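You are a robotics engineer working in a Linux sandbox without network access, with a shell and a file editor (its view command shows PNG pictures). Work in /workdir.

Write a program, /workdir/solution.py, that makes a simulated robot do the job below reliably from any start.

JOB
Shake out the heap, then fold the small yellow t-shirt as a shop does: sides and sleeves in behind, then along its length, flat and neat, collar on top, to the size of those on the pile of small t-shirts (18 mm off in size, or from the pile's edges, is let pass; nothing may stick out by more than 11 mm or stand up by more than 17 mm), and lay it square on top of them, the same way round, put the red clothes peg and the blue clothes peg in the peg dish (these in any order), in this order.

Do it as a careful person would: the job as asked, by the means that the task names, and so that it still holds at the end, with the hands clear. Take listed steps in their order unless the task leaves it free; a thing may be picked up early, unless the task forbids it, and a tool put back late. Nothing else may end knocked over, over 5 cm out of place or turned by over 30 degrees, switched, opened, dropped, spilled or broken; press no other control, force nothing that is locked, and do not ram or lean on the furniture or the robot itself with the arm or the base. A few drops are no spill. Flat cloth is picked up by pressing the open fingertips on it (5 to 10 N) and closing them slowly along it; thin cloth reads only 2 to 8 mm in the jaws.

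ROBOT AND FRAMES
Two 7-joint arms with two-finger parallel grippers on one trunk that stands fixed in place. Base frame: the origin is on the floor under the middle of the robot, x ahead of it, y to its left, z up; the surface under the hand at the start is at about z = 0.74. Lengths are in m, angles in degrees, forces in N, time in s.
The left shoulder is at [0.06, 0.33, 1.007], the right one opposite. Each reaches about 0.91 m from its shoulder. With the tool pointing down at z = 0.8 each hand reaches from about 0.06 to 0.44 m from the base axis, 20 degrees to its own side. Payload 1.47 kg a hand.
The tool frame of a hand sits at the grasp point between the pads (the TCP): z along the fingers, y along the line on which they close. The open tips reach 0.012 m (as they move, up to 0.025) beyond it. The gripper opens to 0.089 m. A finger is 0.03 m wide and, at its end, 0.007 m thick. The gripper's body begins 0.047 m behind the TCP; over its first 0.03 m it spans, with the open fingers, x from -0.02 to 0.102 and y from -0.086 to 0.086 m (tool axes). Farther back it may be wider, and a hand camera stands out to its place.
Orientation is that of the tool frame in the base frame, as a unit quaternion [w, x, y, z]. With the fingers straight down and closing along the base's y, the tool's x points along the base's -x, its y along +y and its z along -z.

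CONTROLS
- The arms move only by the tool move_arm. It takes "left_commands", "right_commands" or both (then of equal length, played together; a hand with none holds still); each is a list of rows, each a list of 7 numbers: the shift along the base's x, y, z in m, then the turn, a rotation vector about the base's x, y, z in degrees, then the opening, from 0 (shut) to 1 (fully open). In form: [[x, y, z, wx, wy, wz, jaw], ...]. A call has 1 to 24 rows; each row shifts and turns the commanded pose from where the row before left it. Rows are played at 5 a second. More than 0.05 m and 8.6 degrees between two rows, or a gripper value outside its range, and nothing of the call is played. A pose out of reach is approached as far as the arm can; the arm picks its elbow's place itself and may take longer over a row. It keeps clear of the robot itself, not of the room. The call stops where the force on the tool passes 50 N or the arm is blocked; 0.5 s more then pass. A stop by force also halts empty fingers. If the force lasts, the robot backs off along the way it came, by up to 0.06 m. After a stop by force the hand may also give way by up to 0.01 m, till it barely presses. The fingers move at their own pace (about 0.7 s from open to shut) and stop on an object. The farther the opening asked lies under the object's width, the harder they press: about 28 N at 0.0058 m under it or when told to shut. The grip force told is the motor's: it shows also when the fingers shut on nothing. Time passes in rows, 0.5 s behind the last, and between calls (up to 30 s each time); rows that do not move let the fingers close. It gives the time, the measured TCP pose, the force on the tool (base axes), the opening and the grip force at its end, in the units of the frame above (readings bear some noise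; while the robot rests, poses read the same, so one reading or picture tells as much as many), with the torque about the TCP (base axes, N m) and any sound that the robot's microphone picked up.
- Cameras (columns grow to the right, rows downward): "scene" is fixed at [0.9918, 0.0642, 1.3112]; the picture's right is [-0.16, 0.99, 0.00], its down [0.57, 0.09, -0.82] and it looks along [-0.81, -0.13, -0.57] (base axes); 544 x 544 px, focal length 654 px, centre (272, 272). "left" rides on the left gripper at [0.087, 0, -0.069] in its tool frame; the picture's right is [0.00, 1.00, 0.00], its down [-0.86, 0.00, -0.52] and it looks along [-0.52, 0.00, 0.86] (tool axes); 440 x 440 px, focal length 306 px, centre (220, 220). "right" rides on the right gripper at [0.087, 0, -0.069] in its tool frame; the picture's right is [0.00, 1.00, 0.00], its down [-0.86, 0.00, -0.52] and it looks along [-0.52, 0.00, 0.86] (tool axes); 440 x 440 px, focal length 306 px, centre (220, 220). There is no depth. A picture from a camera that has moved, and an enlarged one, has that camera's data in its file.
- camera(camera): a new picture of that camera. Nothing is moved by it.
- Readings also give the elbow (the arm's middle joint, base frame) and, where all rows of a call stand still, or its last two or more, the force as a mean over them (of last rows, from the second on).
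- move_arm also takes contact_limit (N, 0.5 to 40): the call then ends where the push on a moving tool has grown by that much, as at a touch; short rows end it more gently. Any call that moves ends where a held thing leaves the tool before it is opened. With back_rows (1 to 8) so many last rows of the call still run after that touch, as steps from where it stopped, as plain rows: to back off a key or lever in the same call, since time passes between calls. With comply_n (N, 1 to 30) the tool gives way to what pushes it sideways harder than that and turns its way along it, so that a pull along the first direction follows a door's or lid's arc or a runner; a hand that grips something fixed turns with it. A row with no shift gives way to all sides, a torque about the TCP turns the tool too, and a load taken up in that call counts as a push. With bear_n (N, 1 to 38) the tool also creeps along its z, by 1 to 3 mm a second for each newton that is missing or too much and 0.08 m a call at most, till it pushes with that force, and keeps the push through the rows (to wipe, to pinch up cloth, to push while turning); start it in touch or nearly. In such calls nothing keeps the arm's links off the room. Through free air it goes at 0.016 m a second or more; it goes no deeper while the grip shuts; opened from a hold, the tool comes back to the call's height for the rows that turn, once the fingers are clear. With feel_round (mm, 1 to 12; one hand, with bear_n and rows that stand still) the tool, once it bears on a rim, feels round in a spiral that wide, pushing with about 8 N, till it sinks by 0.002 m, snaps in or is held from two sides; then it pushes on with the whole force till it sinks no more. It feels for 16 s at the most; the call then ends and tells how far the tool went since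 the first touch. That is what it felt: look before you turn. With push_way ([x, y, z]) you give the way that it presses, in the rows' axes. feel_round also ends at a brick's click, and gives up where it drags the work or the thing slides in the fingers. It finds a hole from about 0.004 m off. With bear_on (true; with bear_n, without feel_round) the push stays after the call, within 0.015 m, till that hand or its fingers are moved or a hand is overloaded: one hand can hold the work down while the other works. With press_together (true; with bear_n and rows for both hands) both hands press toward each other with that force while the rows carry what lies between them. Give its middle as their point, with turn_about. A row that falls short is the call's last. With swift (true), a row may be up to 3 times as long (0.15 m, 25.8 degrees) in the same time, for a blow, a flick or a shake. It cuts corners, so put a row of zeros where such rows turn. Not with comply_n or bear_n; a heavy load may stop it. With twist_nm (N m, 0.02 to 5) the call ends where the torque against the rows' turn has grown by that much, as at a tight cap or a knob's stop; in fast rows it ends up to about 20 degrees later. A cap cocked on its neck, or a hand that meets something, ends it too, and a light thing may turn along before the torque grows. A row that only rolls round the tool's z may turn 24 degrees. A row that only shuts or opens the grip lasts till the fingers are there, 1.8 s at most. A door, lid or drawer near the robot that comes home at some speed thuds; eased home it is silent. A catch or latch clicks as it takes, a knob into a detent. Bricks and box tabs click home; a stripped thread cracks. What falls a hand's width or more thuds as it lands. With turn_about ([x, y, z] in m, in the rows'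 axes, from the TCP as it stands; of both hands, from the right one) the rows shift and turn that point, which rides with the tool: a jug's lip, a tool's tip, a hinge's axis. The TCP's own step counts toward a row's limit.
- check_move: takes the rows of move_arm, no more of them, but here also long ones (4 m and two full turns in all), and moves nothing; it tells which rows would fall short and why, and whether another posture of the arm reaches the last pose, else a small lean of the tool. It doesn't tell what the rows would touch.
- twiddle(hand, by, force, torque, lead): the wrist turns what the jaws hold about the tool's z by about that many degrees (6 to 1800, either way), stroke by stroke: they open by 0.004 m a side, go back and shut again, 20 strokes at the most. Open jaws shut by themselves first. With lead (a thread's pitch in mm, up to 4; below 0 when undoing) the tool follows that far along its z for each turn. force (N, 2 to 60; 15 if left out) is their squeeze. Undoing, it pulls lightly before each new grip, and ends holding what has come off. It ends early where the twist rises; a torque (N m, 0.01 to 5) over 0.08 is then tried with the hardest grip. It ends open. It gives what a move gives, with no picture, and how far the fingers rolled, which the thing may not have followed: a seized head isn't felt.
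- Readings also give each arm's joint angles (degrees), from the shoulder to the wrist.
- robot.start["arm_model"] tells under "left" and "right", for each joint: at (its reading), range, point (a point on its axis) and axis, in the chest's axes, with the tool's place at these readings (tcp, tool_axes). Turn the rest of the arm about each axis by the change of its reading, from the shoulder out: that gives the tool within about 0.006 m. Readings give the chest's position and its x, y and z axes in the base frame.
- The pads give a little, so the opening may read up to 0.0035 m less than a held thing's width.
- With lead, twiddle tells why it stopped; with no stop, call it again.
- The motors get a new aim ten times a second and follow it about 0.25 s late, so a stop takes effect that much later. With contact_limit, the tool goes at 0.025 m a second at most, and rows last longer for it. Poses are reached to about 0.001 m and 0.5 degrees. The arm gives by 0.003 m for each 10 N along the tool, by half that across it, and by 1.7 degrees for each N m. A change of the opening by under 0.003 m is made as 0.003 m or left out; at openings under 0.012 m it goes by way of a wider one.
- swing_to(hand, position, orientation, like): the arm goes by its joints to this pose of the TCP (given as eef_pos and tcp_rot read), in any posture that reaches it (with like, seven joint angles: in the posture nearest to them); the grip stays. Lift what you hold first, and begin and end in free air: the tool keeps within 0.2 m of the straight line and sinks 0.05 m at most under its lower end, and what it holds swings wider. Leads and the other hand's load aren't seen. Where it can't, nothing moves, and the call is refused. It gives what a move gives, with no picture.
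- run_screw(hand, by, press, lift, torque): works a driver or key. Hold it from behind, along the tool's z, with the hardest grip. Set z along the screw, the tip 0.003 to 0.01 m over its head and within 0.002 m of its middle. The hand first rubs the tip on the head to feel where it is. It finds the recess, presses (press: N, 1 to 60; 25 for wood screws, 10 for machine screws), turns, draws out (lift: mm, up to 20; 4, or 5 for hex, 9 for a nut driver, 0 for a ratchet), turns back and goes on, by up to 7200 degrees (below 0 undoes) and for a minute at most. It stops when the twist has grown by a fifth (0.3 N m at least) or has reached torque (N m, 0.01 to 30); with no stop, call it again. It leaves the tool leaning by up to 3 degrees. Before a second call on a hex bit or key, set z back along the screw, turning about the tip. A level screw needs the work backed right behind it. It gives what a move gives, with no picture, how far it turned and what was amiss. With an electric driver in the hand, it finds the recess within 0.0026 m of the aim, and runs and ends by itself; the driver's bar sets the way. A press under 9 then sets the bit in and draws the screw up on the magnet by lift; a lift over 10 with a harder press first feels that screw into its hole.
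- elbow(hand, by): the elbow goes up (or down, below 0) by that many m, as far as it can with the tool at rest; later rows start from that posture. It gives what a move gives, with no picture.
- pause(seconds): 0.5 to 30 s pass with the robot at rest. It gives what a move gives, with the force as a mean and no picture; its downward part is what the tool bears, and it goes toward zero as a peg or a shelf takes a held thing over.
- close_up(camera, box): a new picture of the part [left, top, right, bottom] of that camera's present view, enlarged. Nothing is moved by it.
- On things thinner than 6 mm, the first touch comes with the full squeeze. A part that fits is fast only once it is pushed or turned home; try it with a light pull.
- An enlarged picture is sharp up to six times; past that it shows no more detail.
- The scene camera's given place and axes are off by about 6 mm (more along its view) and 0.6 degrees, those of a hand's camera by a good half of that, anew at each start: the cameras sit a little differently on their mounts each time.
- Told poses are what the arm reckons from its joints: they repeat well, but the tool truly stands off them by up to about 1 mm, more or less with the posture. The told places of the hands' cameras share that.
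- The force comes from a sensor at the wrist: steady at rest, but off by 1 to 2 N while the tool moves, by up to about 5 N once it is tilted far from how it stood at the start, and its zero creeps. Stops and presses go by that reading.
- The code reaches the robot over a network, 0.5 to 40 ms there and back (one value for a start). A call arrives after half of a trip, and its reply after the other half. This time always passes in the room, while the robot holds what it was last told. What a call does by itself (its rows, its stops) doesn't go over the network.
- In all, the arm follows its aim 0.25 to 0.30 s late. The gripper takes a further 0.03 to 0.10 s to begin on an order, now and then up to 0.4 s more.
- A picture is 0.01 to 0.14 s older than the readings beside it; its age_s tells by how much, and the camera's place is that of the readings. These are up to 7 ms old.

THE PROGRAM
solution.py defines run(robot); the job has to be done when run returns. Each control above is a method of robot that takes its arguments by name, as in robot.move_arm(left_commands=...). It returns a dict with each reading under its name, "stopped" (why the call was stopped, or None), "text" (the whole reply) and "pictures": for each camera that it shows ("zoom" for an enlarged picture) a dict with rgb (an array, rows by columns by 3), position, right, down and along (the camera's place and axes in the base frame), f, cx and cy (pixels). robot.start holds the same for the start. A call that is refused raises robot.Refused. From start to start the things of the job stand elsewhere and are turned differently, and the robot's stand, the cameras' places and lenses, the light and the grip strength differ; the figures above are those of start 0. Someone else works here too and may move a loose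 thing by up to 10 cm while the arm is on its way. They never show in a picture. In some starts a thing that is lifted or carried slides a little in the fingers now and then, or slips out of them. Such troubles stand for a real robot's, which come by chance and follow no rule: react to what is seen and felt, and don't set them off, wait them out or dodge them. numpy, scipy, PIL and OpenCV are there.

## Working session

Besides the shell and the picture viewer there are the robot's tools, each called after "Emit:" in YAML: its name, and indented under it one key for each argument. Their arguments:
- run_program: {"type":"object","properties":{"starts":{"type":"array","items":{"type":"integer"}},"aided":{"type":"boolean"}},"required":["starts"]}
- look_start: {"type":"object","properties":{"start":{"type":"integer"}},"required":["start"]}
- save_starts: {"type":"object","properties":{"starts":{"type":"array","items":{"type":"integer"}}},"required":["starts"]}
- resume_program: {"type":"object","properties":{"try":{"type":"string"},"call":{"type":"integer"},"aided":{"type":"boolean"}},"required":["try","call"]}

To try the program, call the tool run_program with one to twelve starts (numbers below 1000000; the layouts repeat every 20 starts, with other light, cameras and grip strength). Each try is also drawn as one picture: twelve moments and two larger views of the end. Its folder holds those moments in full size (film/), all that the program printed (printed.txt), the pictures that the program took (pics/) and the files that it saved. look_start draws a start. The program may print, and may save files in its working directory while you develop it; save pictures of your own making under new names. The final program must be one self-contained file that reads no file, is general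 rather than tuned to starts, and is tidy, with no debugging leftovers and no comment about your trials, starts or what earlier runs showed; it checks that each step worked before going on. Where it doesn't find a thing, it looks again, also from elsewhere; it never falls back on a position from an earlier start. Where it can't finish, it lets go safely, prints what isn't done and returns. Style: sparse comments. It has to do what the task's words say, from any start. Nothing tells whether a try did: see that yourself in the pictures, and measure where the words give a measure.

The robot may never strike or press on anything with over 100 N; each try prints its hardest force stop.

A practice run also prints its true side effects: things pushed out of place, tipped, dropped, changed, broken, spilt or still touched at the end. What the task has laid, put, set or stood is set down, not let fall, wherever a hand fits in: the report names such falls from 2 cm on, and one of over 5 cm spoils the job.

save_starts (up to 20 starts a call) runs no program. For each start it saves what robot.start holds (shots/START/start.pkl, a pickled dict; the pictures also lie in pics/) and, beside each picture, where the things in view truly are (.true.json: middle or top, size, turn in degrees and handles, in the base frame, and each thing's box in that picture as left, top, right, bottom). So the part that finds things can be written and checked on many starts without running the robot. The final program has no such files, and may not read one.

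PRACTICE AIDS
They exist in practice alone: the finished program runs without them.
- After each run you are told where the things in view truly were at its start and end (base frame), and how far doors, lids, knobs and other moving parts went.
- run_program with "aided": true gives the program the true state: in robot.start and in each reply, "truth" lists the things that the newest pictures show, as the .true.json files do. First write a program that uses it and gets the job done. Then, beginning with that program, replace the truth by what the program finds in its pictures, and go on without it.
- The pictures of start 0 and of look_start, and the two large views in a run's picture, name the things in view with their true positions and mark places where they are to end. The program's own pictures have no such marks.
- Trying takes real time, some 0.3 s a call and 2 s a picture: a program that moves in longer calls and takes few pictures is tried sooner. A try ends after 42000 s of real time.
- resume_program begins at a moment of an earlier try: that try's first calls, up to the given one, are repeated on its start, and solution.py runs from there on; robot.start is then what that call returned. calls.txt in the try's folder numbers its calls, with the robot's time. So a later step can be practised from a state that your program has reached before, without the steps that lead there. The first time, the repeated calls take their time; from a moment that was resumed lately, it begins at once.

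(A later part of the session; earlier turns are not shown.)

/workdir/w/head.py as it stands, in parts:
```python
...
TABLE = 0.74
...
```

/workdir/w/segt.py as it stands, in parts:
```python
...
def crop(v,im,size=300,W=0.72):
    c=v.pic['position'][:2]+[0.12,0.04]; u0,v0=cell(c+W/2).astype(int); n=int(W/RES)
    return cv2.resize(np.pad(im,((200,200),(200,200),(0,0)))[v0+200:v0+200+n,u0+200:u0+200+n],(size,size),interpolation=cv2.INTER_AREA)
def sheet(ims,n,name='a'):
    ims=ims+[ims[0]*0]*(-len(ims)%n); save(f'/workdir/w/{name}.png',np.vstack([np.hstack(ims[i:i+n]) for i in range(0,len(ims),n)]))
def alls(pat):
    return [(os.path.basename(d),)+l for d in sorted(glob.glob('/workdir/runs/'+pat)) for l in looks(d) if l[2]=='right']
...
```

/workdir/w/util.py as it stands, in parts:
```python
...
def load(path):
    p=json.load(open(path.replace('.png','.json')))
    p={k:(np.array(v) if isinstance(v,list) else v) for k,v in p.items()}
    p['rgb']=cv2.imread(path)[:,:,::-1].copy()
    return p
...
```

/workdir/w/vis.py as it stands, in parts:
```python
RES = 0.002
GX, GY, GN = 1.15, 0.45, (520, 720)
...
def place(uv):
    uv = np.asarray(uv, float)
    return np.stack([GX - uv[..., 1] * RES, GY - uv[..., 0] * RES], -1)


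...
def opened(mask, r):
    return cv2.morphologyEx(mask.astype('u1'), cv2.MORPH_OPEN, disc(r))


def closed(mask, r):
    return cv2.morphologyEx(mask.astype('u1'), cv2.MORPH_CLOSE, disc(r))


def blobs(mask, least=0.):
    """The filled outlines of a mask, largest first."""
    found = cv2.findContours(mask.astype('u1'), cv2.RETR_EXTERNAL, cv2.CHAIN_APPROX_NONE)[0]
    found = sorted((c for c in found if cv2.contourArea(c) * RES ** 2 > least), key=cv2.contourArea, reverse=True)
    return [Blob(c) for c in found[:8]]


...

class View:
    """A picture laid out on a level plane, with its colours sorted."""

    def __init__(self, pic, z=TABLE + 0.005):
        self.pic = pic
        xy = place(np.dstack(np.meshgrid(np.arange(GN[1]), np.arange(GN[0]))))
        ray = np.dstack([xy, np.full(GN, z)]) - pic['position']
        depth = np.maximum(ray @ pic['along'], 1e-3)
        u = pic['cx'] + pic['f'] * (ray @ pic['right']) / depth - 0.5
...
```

```bash
cd /workdir; cat w/e12.py; cat w/e11.py; cat w/mock.py; cat w/rv.py w/segt.py w/util.py w/last.py
```

```text
WIG = 0.0012
def frame(blob, guess):
    t = np.roll(blob.edge, -6, 0) - np.roll(blob.edge, 6, 0)
    a = np.arctan2(t[:, 1], t[:, 0]); m = np.angle(np.exp(4j * a).sum()) / 4
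    for _ in range(3):
        d = wrap(a - m, np.pi / 2); m += np.mean(d[abs(d) < 0.25])
    u = way(guess + wrap(np.degrees(m) - guess, 90)); v = leftof(u)
    A, B = (blob.edge - blob.centre) @ u, (blob.edge - blob.centre) @ v
    lo, hi = np.median(A[(A < 0) & (abs(B) < 0.08)]), np.percentile(A[(A > 0) & (abs(B) < 0.09)], 75)
    r, l = np.median(B[(B < 0) & (abs(A) < 0.08)]), np.median(B[(B > 0) & (abs(A) < 0.08)])
    c = blob.centre + (lo + hi) / 2 * u + (r + l) / 2 * v
    say('frame', c, angle(u), hi - lo, l - r)
    return c, u, hi - lo, l - r
class X:
    def __init__(s, robot):
        s.robot = robot; s.a = Arms(robot); loglook(robot.start, 'start'); say('clock', time.time())
        s.pc = np.array([0.421, -0.639]); s.pu = way(-10); s.pv = leftof(s.pu)
    def look(s, cam='right'):
        r = s.robot.camera(camera=cam); loglook(r, cam); return r['pictures'][cam]
    def stereo(s, c, z=0.):
        R = facing(0, 31.3); cam = R.apply([0.087, 0, -0.069 - NIB])
        s.a.move({'right': [(at(c + [-0.03, -0.06], 0.33 + z) - cam, R, 1.)]}, 0.11); p = s.look()
        s.a.move({'right': [(at(c + [-0.03, 0.06], 0.33 + z) - cam, R, 1.)]}, 0.11); p = s.look()
        s.blob = View(p, TABLE + 0.016 + z).shirt()
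    def go(s, stops, step=0.03):
        s.a.move({'right': [(p, reaching('right', p, facing(h))) for p, h in stops]}, step)
    def slide(s, c, h, stops, force=3.5):
        a = s.a
        a.move({'right': [(at(c, 0.10), facing(h), 1.)]}, 0.1)
        a.move({'right': [(at(c, 0.05), facing(h)), (at(c, 0.015), facing(h)), (at(c, 0.002), facing(h)), (at(c, -0.003), facing(h))]})
        z = a.nib('right')[2] - TABLE
        a.move({'right': [(at(p, z), facing(t)) for p, t in stops]}, 0.045, bear_n=force)
        a.move({'right': [(a.nib('right') + 0.02 * UP,), (a.nib('right') + 0.065 * UP,)]})
    def over(s, c, u, L, H=0.09):
        a = s.a; pu = s.pu; h = angle(pu) - 90
        f = c - (L / 2 - 0.012) * u
        a.pinch({'right': (f, angle(u) - 90)}, 0.04, lift=0.015)
        Q = lambda x, z: (at(s.pc + x * pu, z), h)
        s.go([(at(f + 0.005 * pu, 0.05), h), (at(f + 0.008 * pu, H), h), Q(0.06, H), Q(-0.02, H), Q(-0.095, H - 0.005), Q(-0.112, 0.056)], 0.04)
        a.release(['right'], -pu)
        s.stereo(s.pc - 0.02 * pu, 0.04)
    def flip(s, f, u, L):
        a = s.a; v = leftof(u); pts = {'left': 0.072, 'right': -0.072}
        a.pinch({h: (f + 0.012 * u + l * v, angle(u) + (90 if h == 'left' else -90)) for h, l in pts.items()}, lift=0.015)
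        o = f - 0.06 * u
        go = lambda stops, step: a.carry({h: [at(o + x * u + l * v, z) for x, z in stops] for h, l in pts.items()}, step)
        go([(0.02, 0.10), (-0.03, 0.19), (-0.03, L + 0.02)], 0.045); s.look('scene')
        go([(0.02, L + 0.005), (0.11, L - 0.05), (0.2, 0.11), (L, 0.04), (L + 0.01, 0.018)], 0.04)
        a.release(HANDS, u)
        return o + (L / 2 + 0.01) * u

def run(robot):
    x = X(robot); a = x.a
    a.move({'right': [(np.array([0.5, -0.3, 0.95]), facing(-80), 0.5)], 'left': [(np.array([0.5, -0.08, 0.97]), facing(60), 0.5)]}, 0.1)
    c = x.flip(np.array([0.503, -0.214]), way(0), 0.255)
    a.move({'left': [(np.array([0.56, 0.0, 1.0]), facing(40)), (np.array([0.56, 0.13, 1.0]), facing(-20), 1.)]}, 0.1)
    x.stereo(c); c, u, L, W = frame(x.blob, 180)
    turn = wrap(angle(x.pu) - angle(u)); turn = turn if turn < 0 else turn - 360
    x.slide(c, 80, [(c + np.array([0.04, -0.02]) * k, 80 + turn * k) for k in (0.5, 1)])
    x.stereo(c + [0.04, -0.02]); c, u, L, W = frame(x.blob, angle(x.pu))
    d = angle(x.pu) - angle(u); goal = x.pc + (0.122 + 0.04 + 0.06) * x.pu
    x.slide(c - (L / 2 - 0.06) * u, -10, [(goal + 0.03 * x.pu + 0.24 * x.pv, -10 + d), (goal + 0.015 * x.pu + 0.04 * x.pv, -10 + d), (goal, -10 + d)])
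    x.stereo(goal + [0.03, 0]); c, u, L, W = frame(x.blob, angle(x.pu))
    x.over(c, u, L); frame(x.blob, angle(x.pu))
    say(TRUTH.get('small folded green t-shirt'))
WIG = 0.0012
class X:
    def __init__(s, robot):
        s.robot = robot; s.a = Arms(robot); loglook(robot.start, 'start'); say('clock', time.time())
        s.pc = np.array([0.421, -0.639]); s.pu = way(-10); s.pv = leftof(s.pu)
    def look(s, cam='right'):
        r = s.robot.camera(camera=cam); loglook(r, cam); return r['pictures'][cam]
    def stereo(s, c, z=0.):
        R = facing(0, 31.3); cam = R.apply([0.087, 0, -0.069 - NIB])
        s.a.move({'right': [(at(c + [-0.03, -0.06], 0.33 + z) - cam, R, 1.)]}, 0.11); p = s.look()
        s.a.move({'right': [(at(c + [-0.03, 0.06], 0.33 + z) - cam, R, 1.)]}, 0.11); p = s.look()
        s.blob = View(p, TABLE + 0.016 + z).shirt()
    def box(s, u):
        v = leftof(u); A, B = s.blob.points @ u, s.blob.points @ v
        ma, mb = A.mean(), B.mean()
        a = np.percentile(A[abs(B - mb) < 0.04], [0.5, 99.5]); b = np.percentile(B[abs(A - ma) < 0.04], [0.5, 99.5])
        say('box', a, b, np.diff(a), np.diff(b)); return a, b
    def go(s, stops, step=0.03):
        s.a.move({'right': [(p, reaching('right', p, facing(h))) for p, h in stops]}, step)
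    def slide(s, c, h, stops, force=4):
        a = s.a
        a.move({'right': [(at(c, 0.10), facing(h), 1.)]}, 0.1)
        a.move({'right': [(at(c, 0.05), facing(h)), (at(c, 0.022), facing(h)), (at(c, 0.012), facing(h))]})
        a.play({'right': [[0, 0, 0, 0, 0, 0, 1]] * 5}, bear_n=force)
        for part in stops:
            z = a.nib('right')[2] - TABLE
            a.move({'right': [(at(p, z), facing(t)) for p, t in part]}, 0.04, bear_n=force); s.look('left')
        a.move({'right': [(a.nib('right') + 0.02 * UP,), (a.nib('right') + 0.1 * UP,)]})
    def over(s, H=0.09):
        a = s.a; pu, pv = s.pu, s.pv; A, B = s.box(pu); h = angle(pu) - 90
        f = (A[0] + 0.012) * pu + B.mean() * pv
        a.pinch({'right': (f, h)}, 0.04, lift=0.015)
        Q = lambda x, z: (at(s.pc + x * pu, z), h)
        s.go([(at(f + 0.005 * pu, 0.05), h), (at(f + 0.008 * pu, H), h), Q(0.06, H), Q(-0.02, H)], 0.04); s.look('left')
        s.go([Q(-0.085, H - 0.005), Q(-0.1, 0.056)], 0.04)
        a.release(['right'], -pu)
        s.stereo(s.pc - 0.02 * pu, 0.04)

def run(robot):
    x = X(robot); a = x.a
    a.move({'left': [(np.array([0.56, 0.03, 1.05]), facing(-90, 72), 1.)]})
    c = np.array([0.60, -0.21]); goal = x.pc + (0.122 + 0.035 + 0.097) * x.pu
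    x.slide(c, 3, [[(c + [0.04, -0.04], -50)], [(np.array([0.71, -0.36]), -10), (goal + 0.02 * x.pu + 0.04 * x.pv, -10), (goal, -10)]])
    x.stereo(goal - [0.02, 0])
    x.over()
    say(TRUTH.get('small folded green t-shirt'))
import sys, pickle, json, numpy as np
sys.path.insert(0,'/workdir/w')
from kin import Kin
from scipy.spatial.transform import Rotation as Rot
class Refused(Exception): pass
class Mock:
    Refused=Refused
    def __init__(s,i):
        s.start=pickle.load(open(f'/workdir/shots/{i}/start.pkl','rb'))
        s.start['truth']=json.load(open(f'/workdir/shots/{i}/pics/000_right.true.json'))['things']
        s.k={h:Kin(s.start['arm_model'][h]) for h in ('left','right')}
        s.q={h:s.k[h].at.copy() for h in s.k}; s.t=0; s.w={h:0.089 for h in s.k}
    def reply(s,text=''):
        r=dict(s.start); r['text']=text; r['time_s']=s.t
        for h in s.k:
            p,R,Pt,_=s.k[h].fk(s.q[h])
            r[h+'_eef_pos']=list(p); r[h+'_tcp_rot']=list(np.roll(Rot.from_matrix(R).as_quat(),1))
            r[h+'_joint angles']=list(np.degrees(s.q[h])); r[h+'_elbow']=list(Pt[3]); r[h+'_width']=round(s.w[h],4)
        return r
    def gap(s):
        L={}
        for h in s.k:
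            p,R,Pt,_=s.k[h].fk(s.q[h]); z=R[:,2]
            ch=[p-0.05*z,p-0.247*z,Pt[5],Pt[3]]
            L[h]=np.vstack([np.linspace(a,b,8) for a,b in zip(ch,ch[1:])]+[p+R@[0.087,0,-0.069]])
        return np.linalg.norm(L['left'][:,None]-L['right'][None],axis=2).min()
    def move_arm(s,left_commands=None,right_commands=None,swift=False,**kw):
        text=''
        if left_commands and right_commands: assert len(left_commands)==len(right_commands)
        for h,rows in (('left',left_commands),('right',right_commands)):
            if not rows: continue
            assert 1<=len(rows)<=24; n=len(rows)
            p,R,_,_=s.k[h].fk(s.q[h])
            for i,r in enumerate(rows):
                m=3 if swift else 1
                assert np.linalg.norm(r[:3])<=0.05*m and np.linalg.norm(r[3:6])<=8.6*m and 0<=r[6]<=1,r
                p=p+r[:3]; R=Rot.from_rotvec(r[3:6],degrees=True).as_matrix()@R
                s.q[h],e=s.k[h].ik(p,R,s.q[h]); s.w[h]=max(0.004,r[6]*0.089)
                if e>0.004: text+=f'{h} short row {i} {e:.3f}; '
        s.t+=0.2*n+0.5
        if s.gap()<0.17: text+=f'gap {s.gap():.3f}'
        return s.reply(text)
    def swing_to(s,hand,position,orientation,like=None):
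        q,e=s.k[hand].ik(np.array(position),Rot.from_quat(np.roll(orientation,-1)).as_matrix(),np.radians(like),200)
        s.q[hand]=q; s.t+=3
        return s.reply(f'swing err {e:.4f}' if e>0.002 else '')
    def camera(s,camera): return s.reply()
    def close_up(s,camera,box): r=s.reply(); r['pictures']={'zoom':r['pictures'][camera]}; return r
    def check_move(s,**k): return {'text':'ok'}
    def pause(s,seconds): s.t+=seconds; return s.reply()
if __name__=='__main__':
    import os; os.chdir('/tmp'); sys.path.insert(0,'/workdir')
    import solution
    solution.run(Mock(int(sys.argv[1])))
import sys; sys.path.insert(0,'/workdir/w')
from util import *
import re
def looks(d):
    fs=sorted(f for f in glob.glob(d+'/pics/*.png') if not os.path.basename(f).startswith('000'))
    L=open(d+'/log.txt').read().split('\n'); out=[]; tag='start'
    for i,l in enumerate(L):
        m=re.match(r'#(\d+) look (\w+)',l)
        if m and m[2]!='start':
            t=eval(L[i+1].split('truth ')[1]) if 'truth {' in L[i+1] else None
            out.append((int(m[1]),m[2],t,tag))
        m=re.match(r'#(\d+) \[.*?\] ([\w.]+)',l)
        if m: tag=m[2]
    return [(f,)+o for f,o in zip(fs,out)]
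def tile(f,n,cam,t,tag,size,box,name='',marks=True):
    p=load(f); res=(box[1]-box[0])/size
    if cam!='right': im=cv2.resize(p['rgb'],(size,size),interpolation=cv2.INTER_AREA)
    else:
        if 'transfer' in tag or 'place' in tag:
            c=p['position']; box=(c[0]-0.2,c[0]+0.3,c[1]-0.22,c[1]+0.28); res=0.5/size; z=0.78
        else: z=0.745
        im=ortho(p,*box,res,z)[:size,:size].copy()
        if t and marks:
            for nm,q in zip(['H1','H2','S1','S2','N'],t['own_corners']+[t['neck']]):
                uv=(int((box[3]-q[1])/res),int((box[1]-q[0])/res)); cv2.circle(im,uv,2,(255,0,255),-1); cv2.putText(im,nm,(uv[0]+3,uv[1]),0,0.35,(255,0,255),1)
    cv2.putText(im,f"{name} #{n} {tag.split('.')[0]} {(t['lies_open'],t['top_z']) if t else ''}",(4,14),0,0.42,(0,0,255),1)
    return im
if __name__=='__main__':
    run=sys.argv[1]; size=int(sys.argv[3]); sel=eval(sys.argv[4]); rows=[]; W=float(sys.argv[5]) if len(sys.argv)>5 else 0.64
    for s in sys.argv[2].split(','):
        d=f'/workdir/runs/{run}_start{s}' if run!='-' else f'/workdir/runs/{s}'; ls=looks(d)
        c=load(next(l for l in ls if l[2]=='right')[0])['position']; cx=c[0]+0.12; cy=c[1]+0.04
        box=(cx-W/2,cx+W/2,cy-W/2,cy+W/2)
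        rows.append([tile(*l,size,box,s) for i,l in enumerate(ls) if sel(i,l)])
    n=max(map(len,rows))
    save('/workdir/w/a.png',np.vstack([np.hstack(r+[r[0]*0]*(n-len(r))) for r in rows]))
import sys; sys.path.insert(0,'/workdir/w')
from rv import *
exec(open('/workdir/w/head.py').read()); exec(open('/workdir/w/vis.py').read())
def crop(v,im,size=300,W=0.72):
    c=v.pic['position'][:2]+[0.12,0.04]; u0,v0=cell(c+W/2).astype(int); n=int(W/RES)
    return cv2.resize(np.pad(im,((200,200),(200,200),(0,0)))[v0+200:v0+200+n,u0+200:u0+200+n],(size,size),interpolation=cv2.INTER_AREA)
def sheet(ims,n,name='a'):
    ims=ims+[ims[0]*0]*(-len(ims)%n); save(f'/workdir/w/{name}.png',np.vstack([np.hstack(ims[i:i+n]) for i in range(0,len(ims),n)]))
def alls(pat):
    return [(os.path.basename(d),)+l for d in sorted(glob.glob('/workdir/runs/'+pat)) for l in looks(d) if l[2]=='right']
if __name__=='__main__':
    ims=[]
    for name,f,n,cam,t,tag in alls(sys.argv[1]):
        if not eval(sys.argv[2]): continue
        v=View(load(f)); b=v.shirt(); im=v.rgb.astype('u1')
        if b is not None: cv2.polylines(im,[cell(b.edge).round().astype(int)],True,(0,0,255),1)
        im=crop(v,im,320); cv2.putText(im,f'{name} {n}',(3,12),0,0.45,(255,0,0),1); ims.append(im)
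    sheet(ims[:30],6)
import numpy as np, cv2, json, pickle, glob, os
def load(path):
    p=json.load(open(path.replace('.png','.json')))
    p={k:(np.array(v) if isinstance(v,list) else v) for k,v in p.items()}
    p['rgb']=cv2.imread(path)[:,:,::-1].copy()
    return p
def project(p,P):
    d=np.asarray(P,float)-p['position']
    z=d@p['along']
    return np.stack([p['cx']+p['f']*(d@p['right'])/z,p['cy']+p['f']*(d@p['down'])/z],-1),z
def ortho(p,x0,x1,y0,y1,res=0.002,z=0.74):
    xs=np.arange(x1,x0,-res); ys=np.arange(y1,y0,-res)
    X,Y=np.meshgrid(xs,ys,indexing='ij')
    uv,d=project(p,np.stack([X,Y,np.full_like(X,z)],-1))
    uv[d<0.02]=-10
    return cv2.remap(p['rgb'],(uv[...,0]-0.5).astype('f4'),(uv[...,1]-0.5).astype('f4'),cv2.INTER_CUBIC)
def grid(im,x0,x1,y0,y1,res):
    im=im.copy()
    for x in np.arange(np.ceil(x0*10)/10,x1,0.1):
        r=int((x1-x)/res); cv2.line(im,(0,r),(8,r),(0,255,255),1); cv2.putText(im,f'{x:.1f}',(10,r+4),0,0.4,(0,255,255),1)
        for y in np.arange(np.ceil(y0*10)/10,y1,0.1):
            cv2.circle(im,(int((y1-y)/res),r),1,(0,255,255),-1)
    for y in np.arange(np.ceil(y0*10)/10,y1,0.1):
        c=int((y1-y)/res); cv2.putText(im,f'{y:.1f}',(c-12,12),0,0.4,(0,255,255),1)
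    return im
def save(n,im): cv2.imwrite(n,np.ascontiguousarray(im[:,:,::-1]))
import sys; sys.path.insert(0,'/workdir/w')
from st import *
d=sorted(glob.glob('/workdir/runs/*'))[-1] if len(sys.argv)<2 else '/workdir/runs/'+sys.argv[1]
for l in open(d+'/log.txt'):
    if 'stops so far' in l: continue
    if 'truth {' in l:
        t=eval(l.split('truth ')[1]); k=(t['top_z'],t['corners'],t['neck'])
        if k!=globals().get('old'): print('   T',*k)
        old=k
    elif ' look ' not in l: print(l.rstrip().split(' J[')[0][:200] if ' l:' not in l or ' r:' not in l else l.rstrip()[:240])
out=[]
for p,q in pairs(d):
    c=(p['position']+q['position'])/2
    out.append(show(p,q,c[:2]+[0.04,0],0.781 if 1.13>c[2]>1.09 else 0.74,400,0.36 if c[2]<1.13 else 0.6))
o=[cv2.resize(load(f)['rgb'],(400,400)) for f in sorted(glob.glob(d+'/pics/*.png'))[1:] if 'right' not in f][:4]
o+=[np.zeros((400,400,3),'u1')]*(len(o)%2)
out+=[np.vstack(o[i:i+2]) for i in range(0,len(o),2)]
save('/workdir/w/a.png',np.hstack(out))
```

View /workdir/start0/pics/000_scene.png

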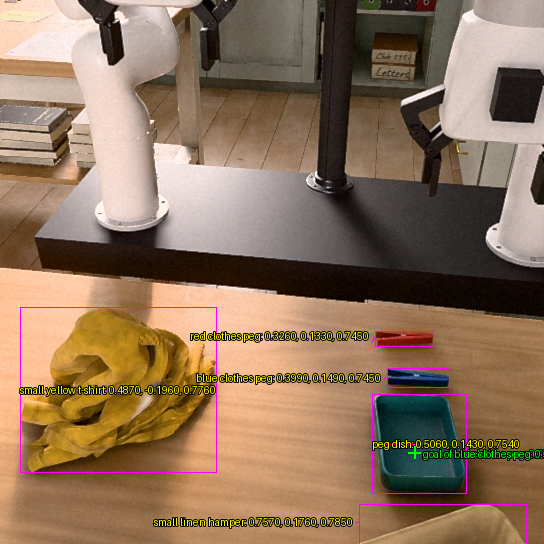

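```bash
cd /workdir; ls runs | tr '\n' ' '; python3 w/rv.py 008 0,1,2,5,9,14 260 "lambda i,l: l[2]=='right' and i<9" 0.8; cat shots/0/pics/000_scene.true.json | head -c 3000
```

```text
002_start0 003_start0 004_start0 004_start1 004_start13 004_start17 004_start2 004_start5 005_start0 005_start1 005_start10 005_start14 005_start4 005_start8 006_start0 006_start1 006_start10 006_start12 006_start14 006_start17 006_start19 006_start2 006_start4 006_start5 006_start7 006_start8 007_start16 007_start5 008_start0 008_start1 008_start10 008_start12 008_start14 008_start16 008_start19 008_start2 008_start4 008_start5 008_start7 008_start9 009_start2 010_start0 011_start2 012_start2 013_start2 014_start2 015_start2 016_start2 017_start2 {"time_s": 0.0, "things": [{"name": "small yellow t-shirt", "centre": [0.487, -0.196, 0.776], "corners": [[0.601, -0.257, 0.742], [0.463, -0.101, 0.747], [0.379, -0.127, 0.75], [0.506, -0.309, 0.749]], "top_z": 0.872, "own_corners": [[0.404, -0.187, 0.742], [0.495, -0.17, 0.742], [0.505, -0.297, 0.741], [0.43, -0.122, 0.741]], "lies_open": 0.17, "neck": [0.583, -0.26, 0.742], "box": [20, 307, 216, 472]}, {"name": "red clothes peg", "centre": [0.326, 0.133, 0.745], "size": [0.074, 0.018, 0.011], "yaw": -81.0, "tilt": 0, "foot_top_z": [0.74, 0.751], "box": [375, 331, 433, 346]}, {"name": "peg dish", "top": [0.506, 0.143, 0.744], "size": [0.074, 0.104], "yaw": -83.0}, {"name": "blue clothes peg", "centre": [0.399, 0.149, 0.745], "size": [0.074, 0.018, 0.011], "yaw": -88.0, "tilt": 0, "foot_top_z": [0.74, 0.751], "box": [387, 368, 449, 387]}, {"name": "peg dish", "centre": [0.506, 0.143, 0.754], "size": [0.085, 0.115, 0.028], "yaw": -83.0, "tilt": 0, "foot_top_z": [0.74, 0.768], "box": [372, 394, 466, 493]}, {"name": "small linen hamper", "centre":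 [0.757, 0.176, 0.785], "size": [0.165, 0.215, 0.09], "yaw": -62.0, "tilt": 0, "foot_top_z": [0.74, 0.83], "box": [359, 504, 526, 544]}]}
```

View /workdir/w/a.png

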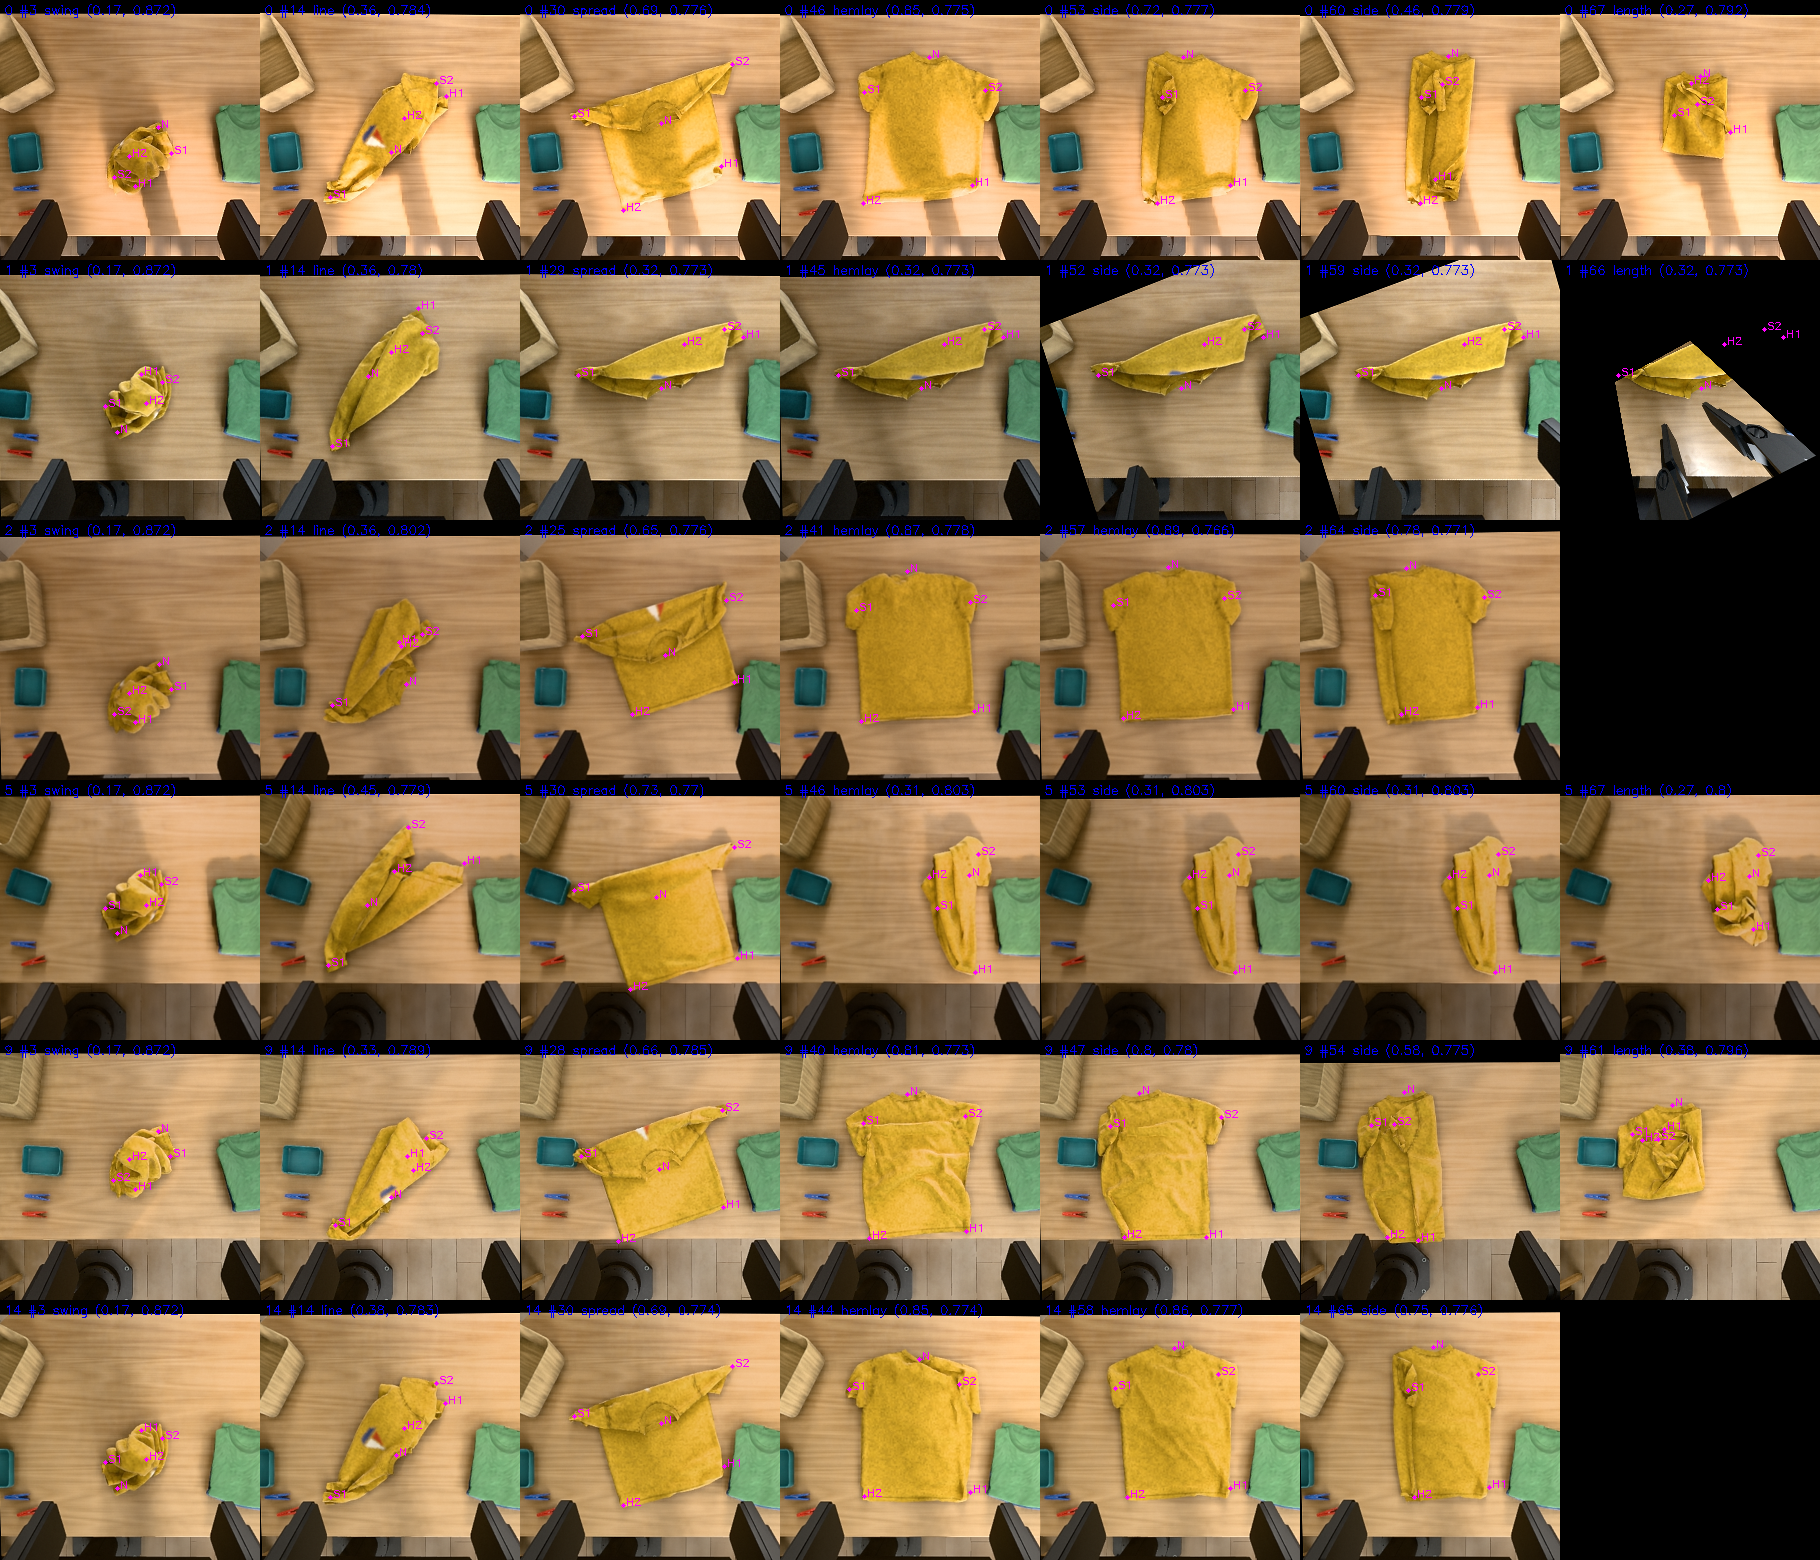

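```bash
cd /workdir; python3 w/rv.py 008 4,7,10,12,16,19 260 "lambda i,l: l[2]=='right' and i<9" 0.8
```

```text
(no output)
```

View /workdir/w/a.png

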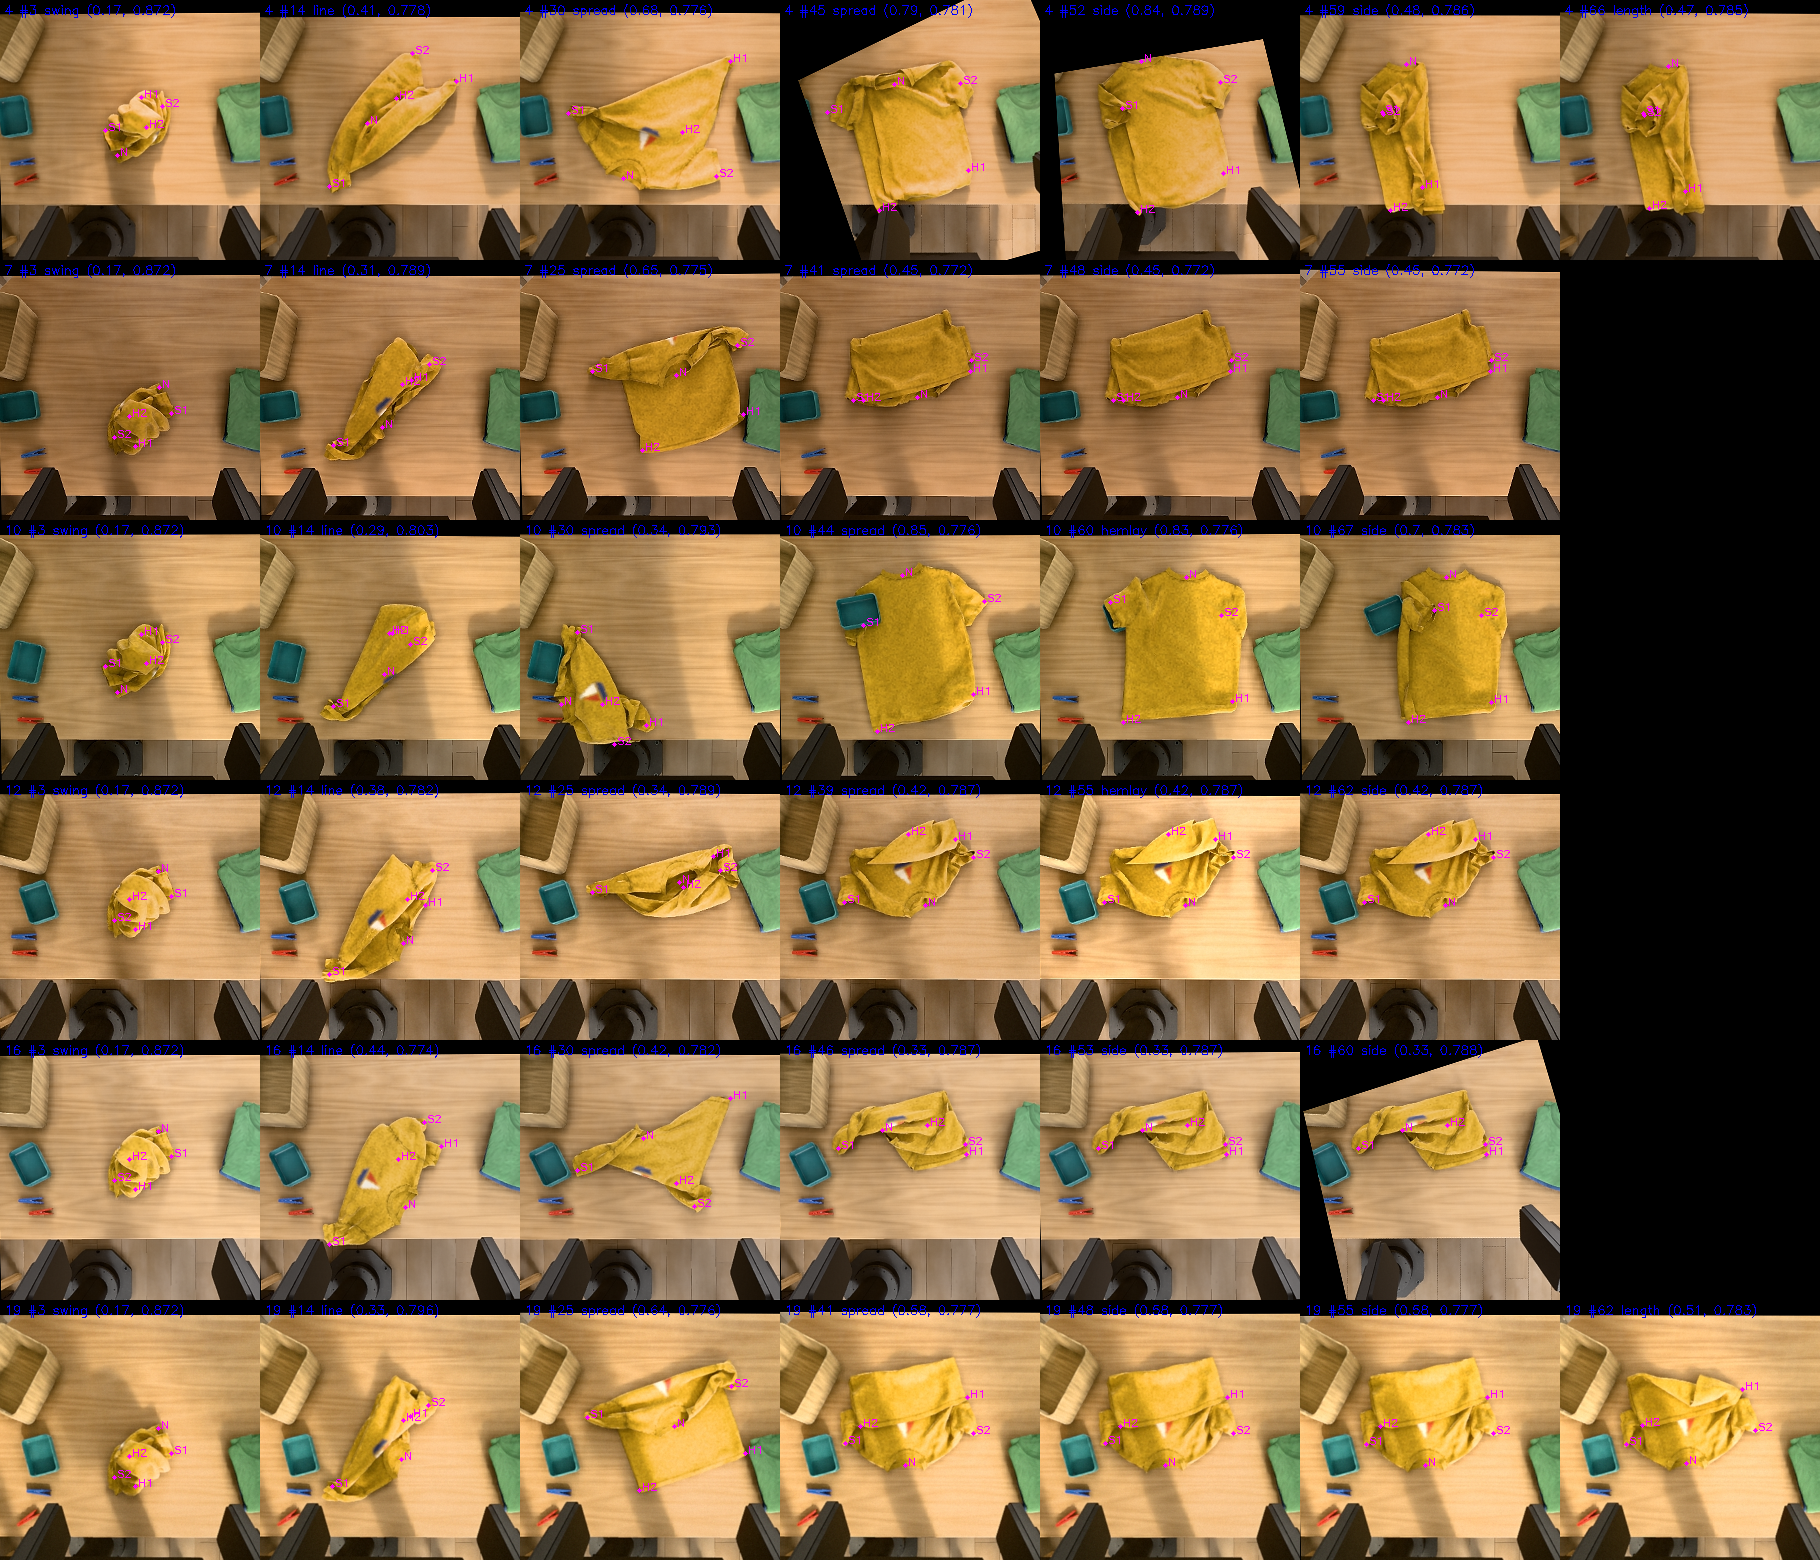

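```bash
cd /workdir; cp w/vis.py w/vis_old.py; python3 - <<'E'
s=open('w/vis.py').read()
i=s.index('class View:')
s=s[:i]+'''def grown(mask, r):
    return cv2.distanceTransform((mask == 0).astype('u1'), cv2.DIST_L2, 3) * RES <= r


def smooth(values, weight, r):
    """The local mean of values over the places that have weight."""
    def blur(a):
        small = cv2.resize(a.astype('f4'), None, fx=0.25, fy=0.25, interpolation=cv2.INTER_AREA)
        return cv2.resize(cv2.GaussianBlur(small, (0, 0), r / RES / 4), GN[::-1])
    return blur(values * weight) / (blur(weight) + 1e-3)


class View:
    """A picture laid out on a level plane, with its colours sorted."""

    def __init__(self, pic, height=0.005):
        self.pic = pic
        xy = place(np.dstack(np.meshgrid(np.arange(GN[1]), np.arange(GN[0]))))
        ray = np.dstack([xy, np.full(GN, TABLE + height)]) - pic['position']
        depth = np.maximum(ray @ pic['along'], 1e-3)
        u = pic['cx'] + pic['f'] * (ray @ pic['right']) / depth - 0.5
        v = pic['cy'] + pic['f'] * (ray @ pic['down']) / depth - 0.5
        rows, cols = pic['rgb'].shape[:2]
        self.seen = (u > 0) & (u < cols - 1) & (v > 0) & (v < rows - 1)
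        rgb = cv2.GaussianBlur(np.asarray(pic['rgb'], 'f4'), (0, 0), 0.7)
        self.rgb = cv2.remap(rgb, u.astype('f4'), v.astype('f4'), cv2.INTER_LINEAR) * self.seen[..., None]
        r, g, b = np.moveaxis(self.rgb + 1, 2, 0)
        woody = (r > g) & (g > b) & (b > 0.55 * g) & (g > 60) & (r > 1.15 * b)
        wood = np.median(self.rgb[woody], axis=0) if woody.sum() > 500 else np.array([175., 135., 95.])
        hue = (g - b) / np.maximum(r - b, 8) - (wood[1] - wood[2]) / (wood[0] - wood[2])
        rich = wood[2] / wood[1] - b / g
        warm = (r > g * 0.97) & (r > 1.25 * b) & (g > 18)
        dim = np.clip(1 - g / wood[1], 0, 1)
        self.sure = opened(warm & (hue + 0.45 * rich - 0.22 * dim > 0.2) & (hue > 0.08) & (rich > 0.22), 0.004)
        bare = woody & (np.abs(hue) < 0.06) & ~grown(self.sure, 0.03)
        hue = hue - smooth(hue, bare, 0.05)
        soft = cv2.GaussianBlur(hue, (0, 0), 1.5)
        plain = (hue + 0.45 * rich - 0.22 * dim > 0.08) & (hue > 0.055) & (rich > 0.04)
        shiny = (soft > 0.033 + 0.012 * np.clip(r - 246, 0, 9)) & (hue > 0.02) & (dim < 0.1)
        self.yellow = warm & (plain & grown(self.sure, 0.03) | shiny & grown(self.sure, 0.12))
        self.hue, self.rich = hue, rich

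    def shirt(self):
        found = blobs(opened(closed(self.yellow, 0.002), 0.004), 0.004)
        return max(found, key=lambda b: self.sure[b.mask > 0].sum(), default=None)
'''
open('w/vis.py','w').write(s)
E
time python3 w/segt.py '008_*' "name.split('start')[1] in ('0','4','5','12','19') and n<55"
```

```text
real	0m1.428s
user	0m1.577s
sys	0m0.128s
```

View /workdir/w/a.png

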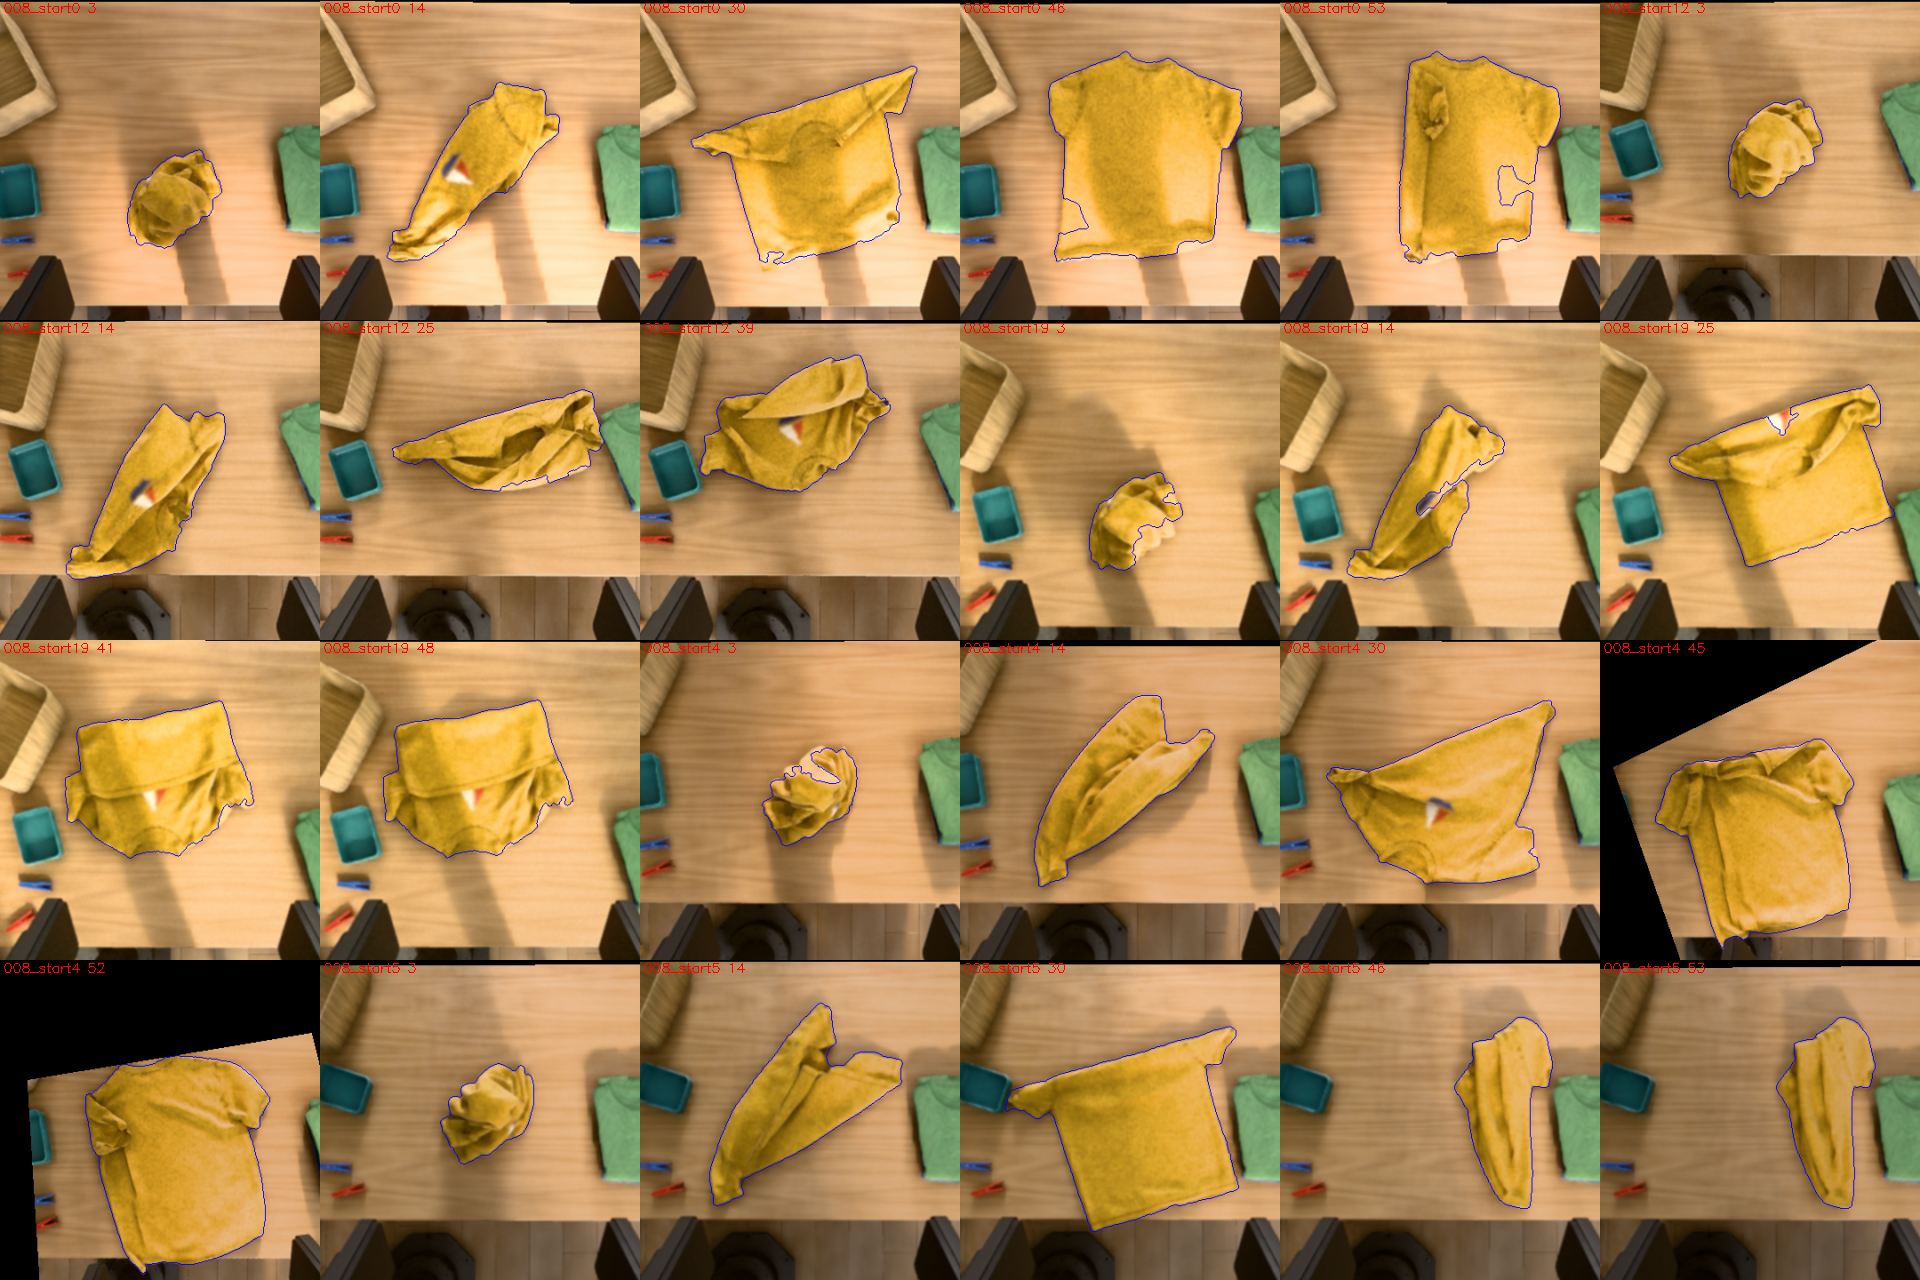

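```bash
cd /workdir; cat > /tmp/t.py <<'E'
import sys; sys.path.insert(0,'/workdir/w')
from segt import *
ims=[]
for name,f,n,cam,t,tag in alls('008_*'):
    if (name[4:],n) not in [('start0',30),('start0',46),('start19',3),('start4',3),('start12',55)]: continue
    v=View(load(f)); r,g,b=np.moveaxis(v.rgb+1,2,0)
    def cm(a,lo,hi): return cv2.applyColorMap(np.clip((a-lo)/(hi-lo)*255,0,255).astype('u1'),cv2.COLORMAP_JET)[:,:,::-1]
    for im in (v.rgb.astype('u1'),cm(v.hue,-0.05,0.15),cm(r,235,256),cm(g-b,30,110),cm(b/g,0.5,0.9)):
        ims.append(crop(v,np.ascontiguousarray(im),330,0.6))
sheet(ims,5)
E
python3 /tmp/t.py
```

```text
(no output)
```

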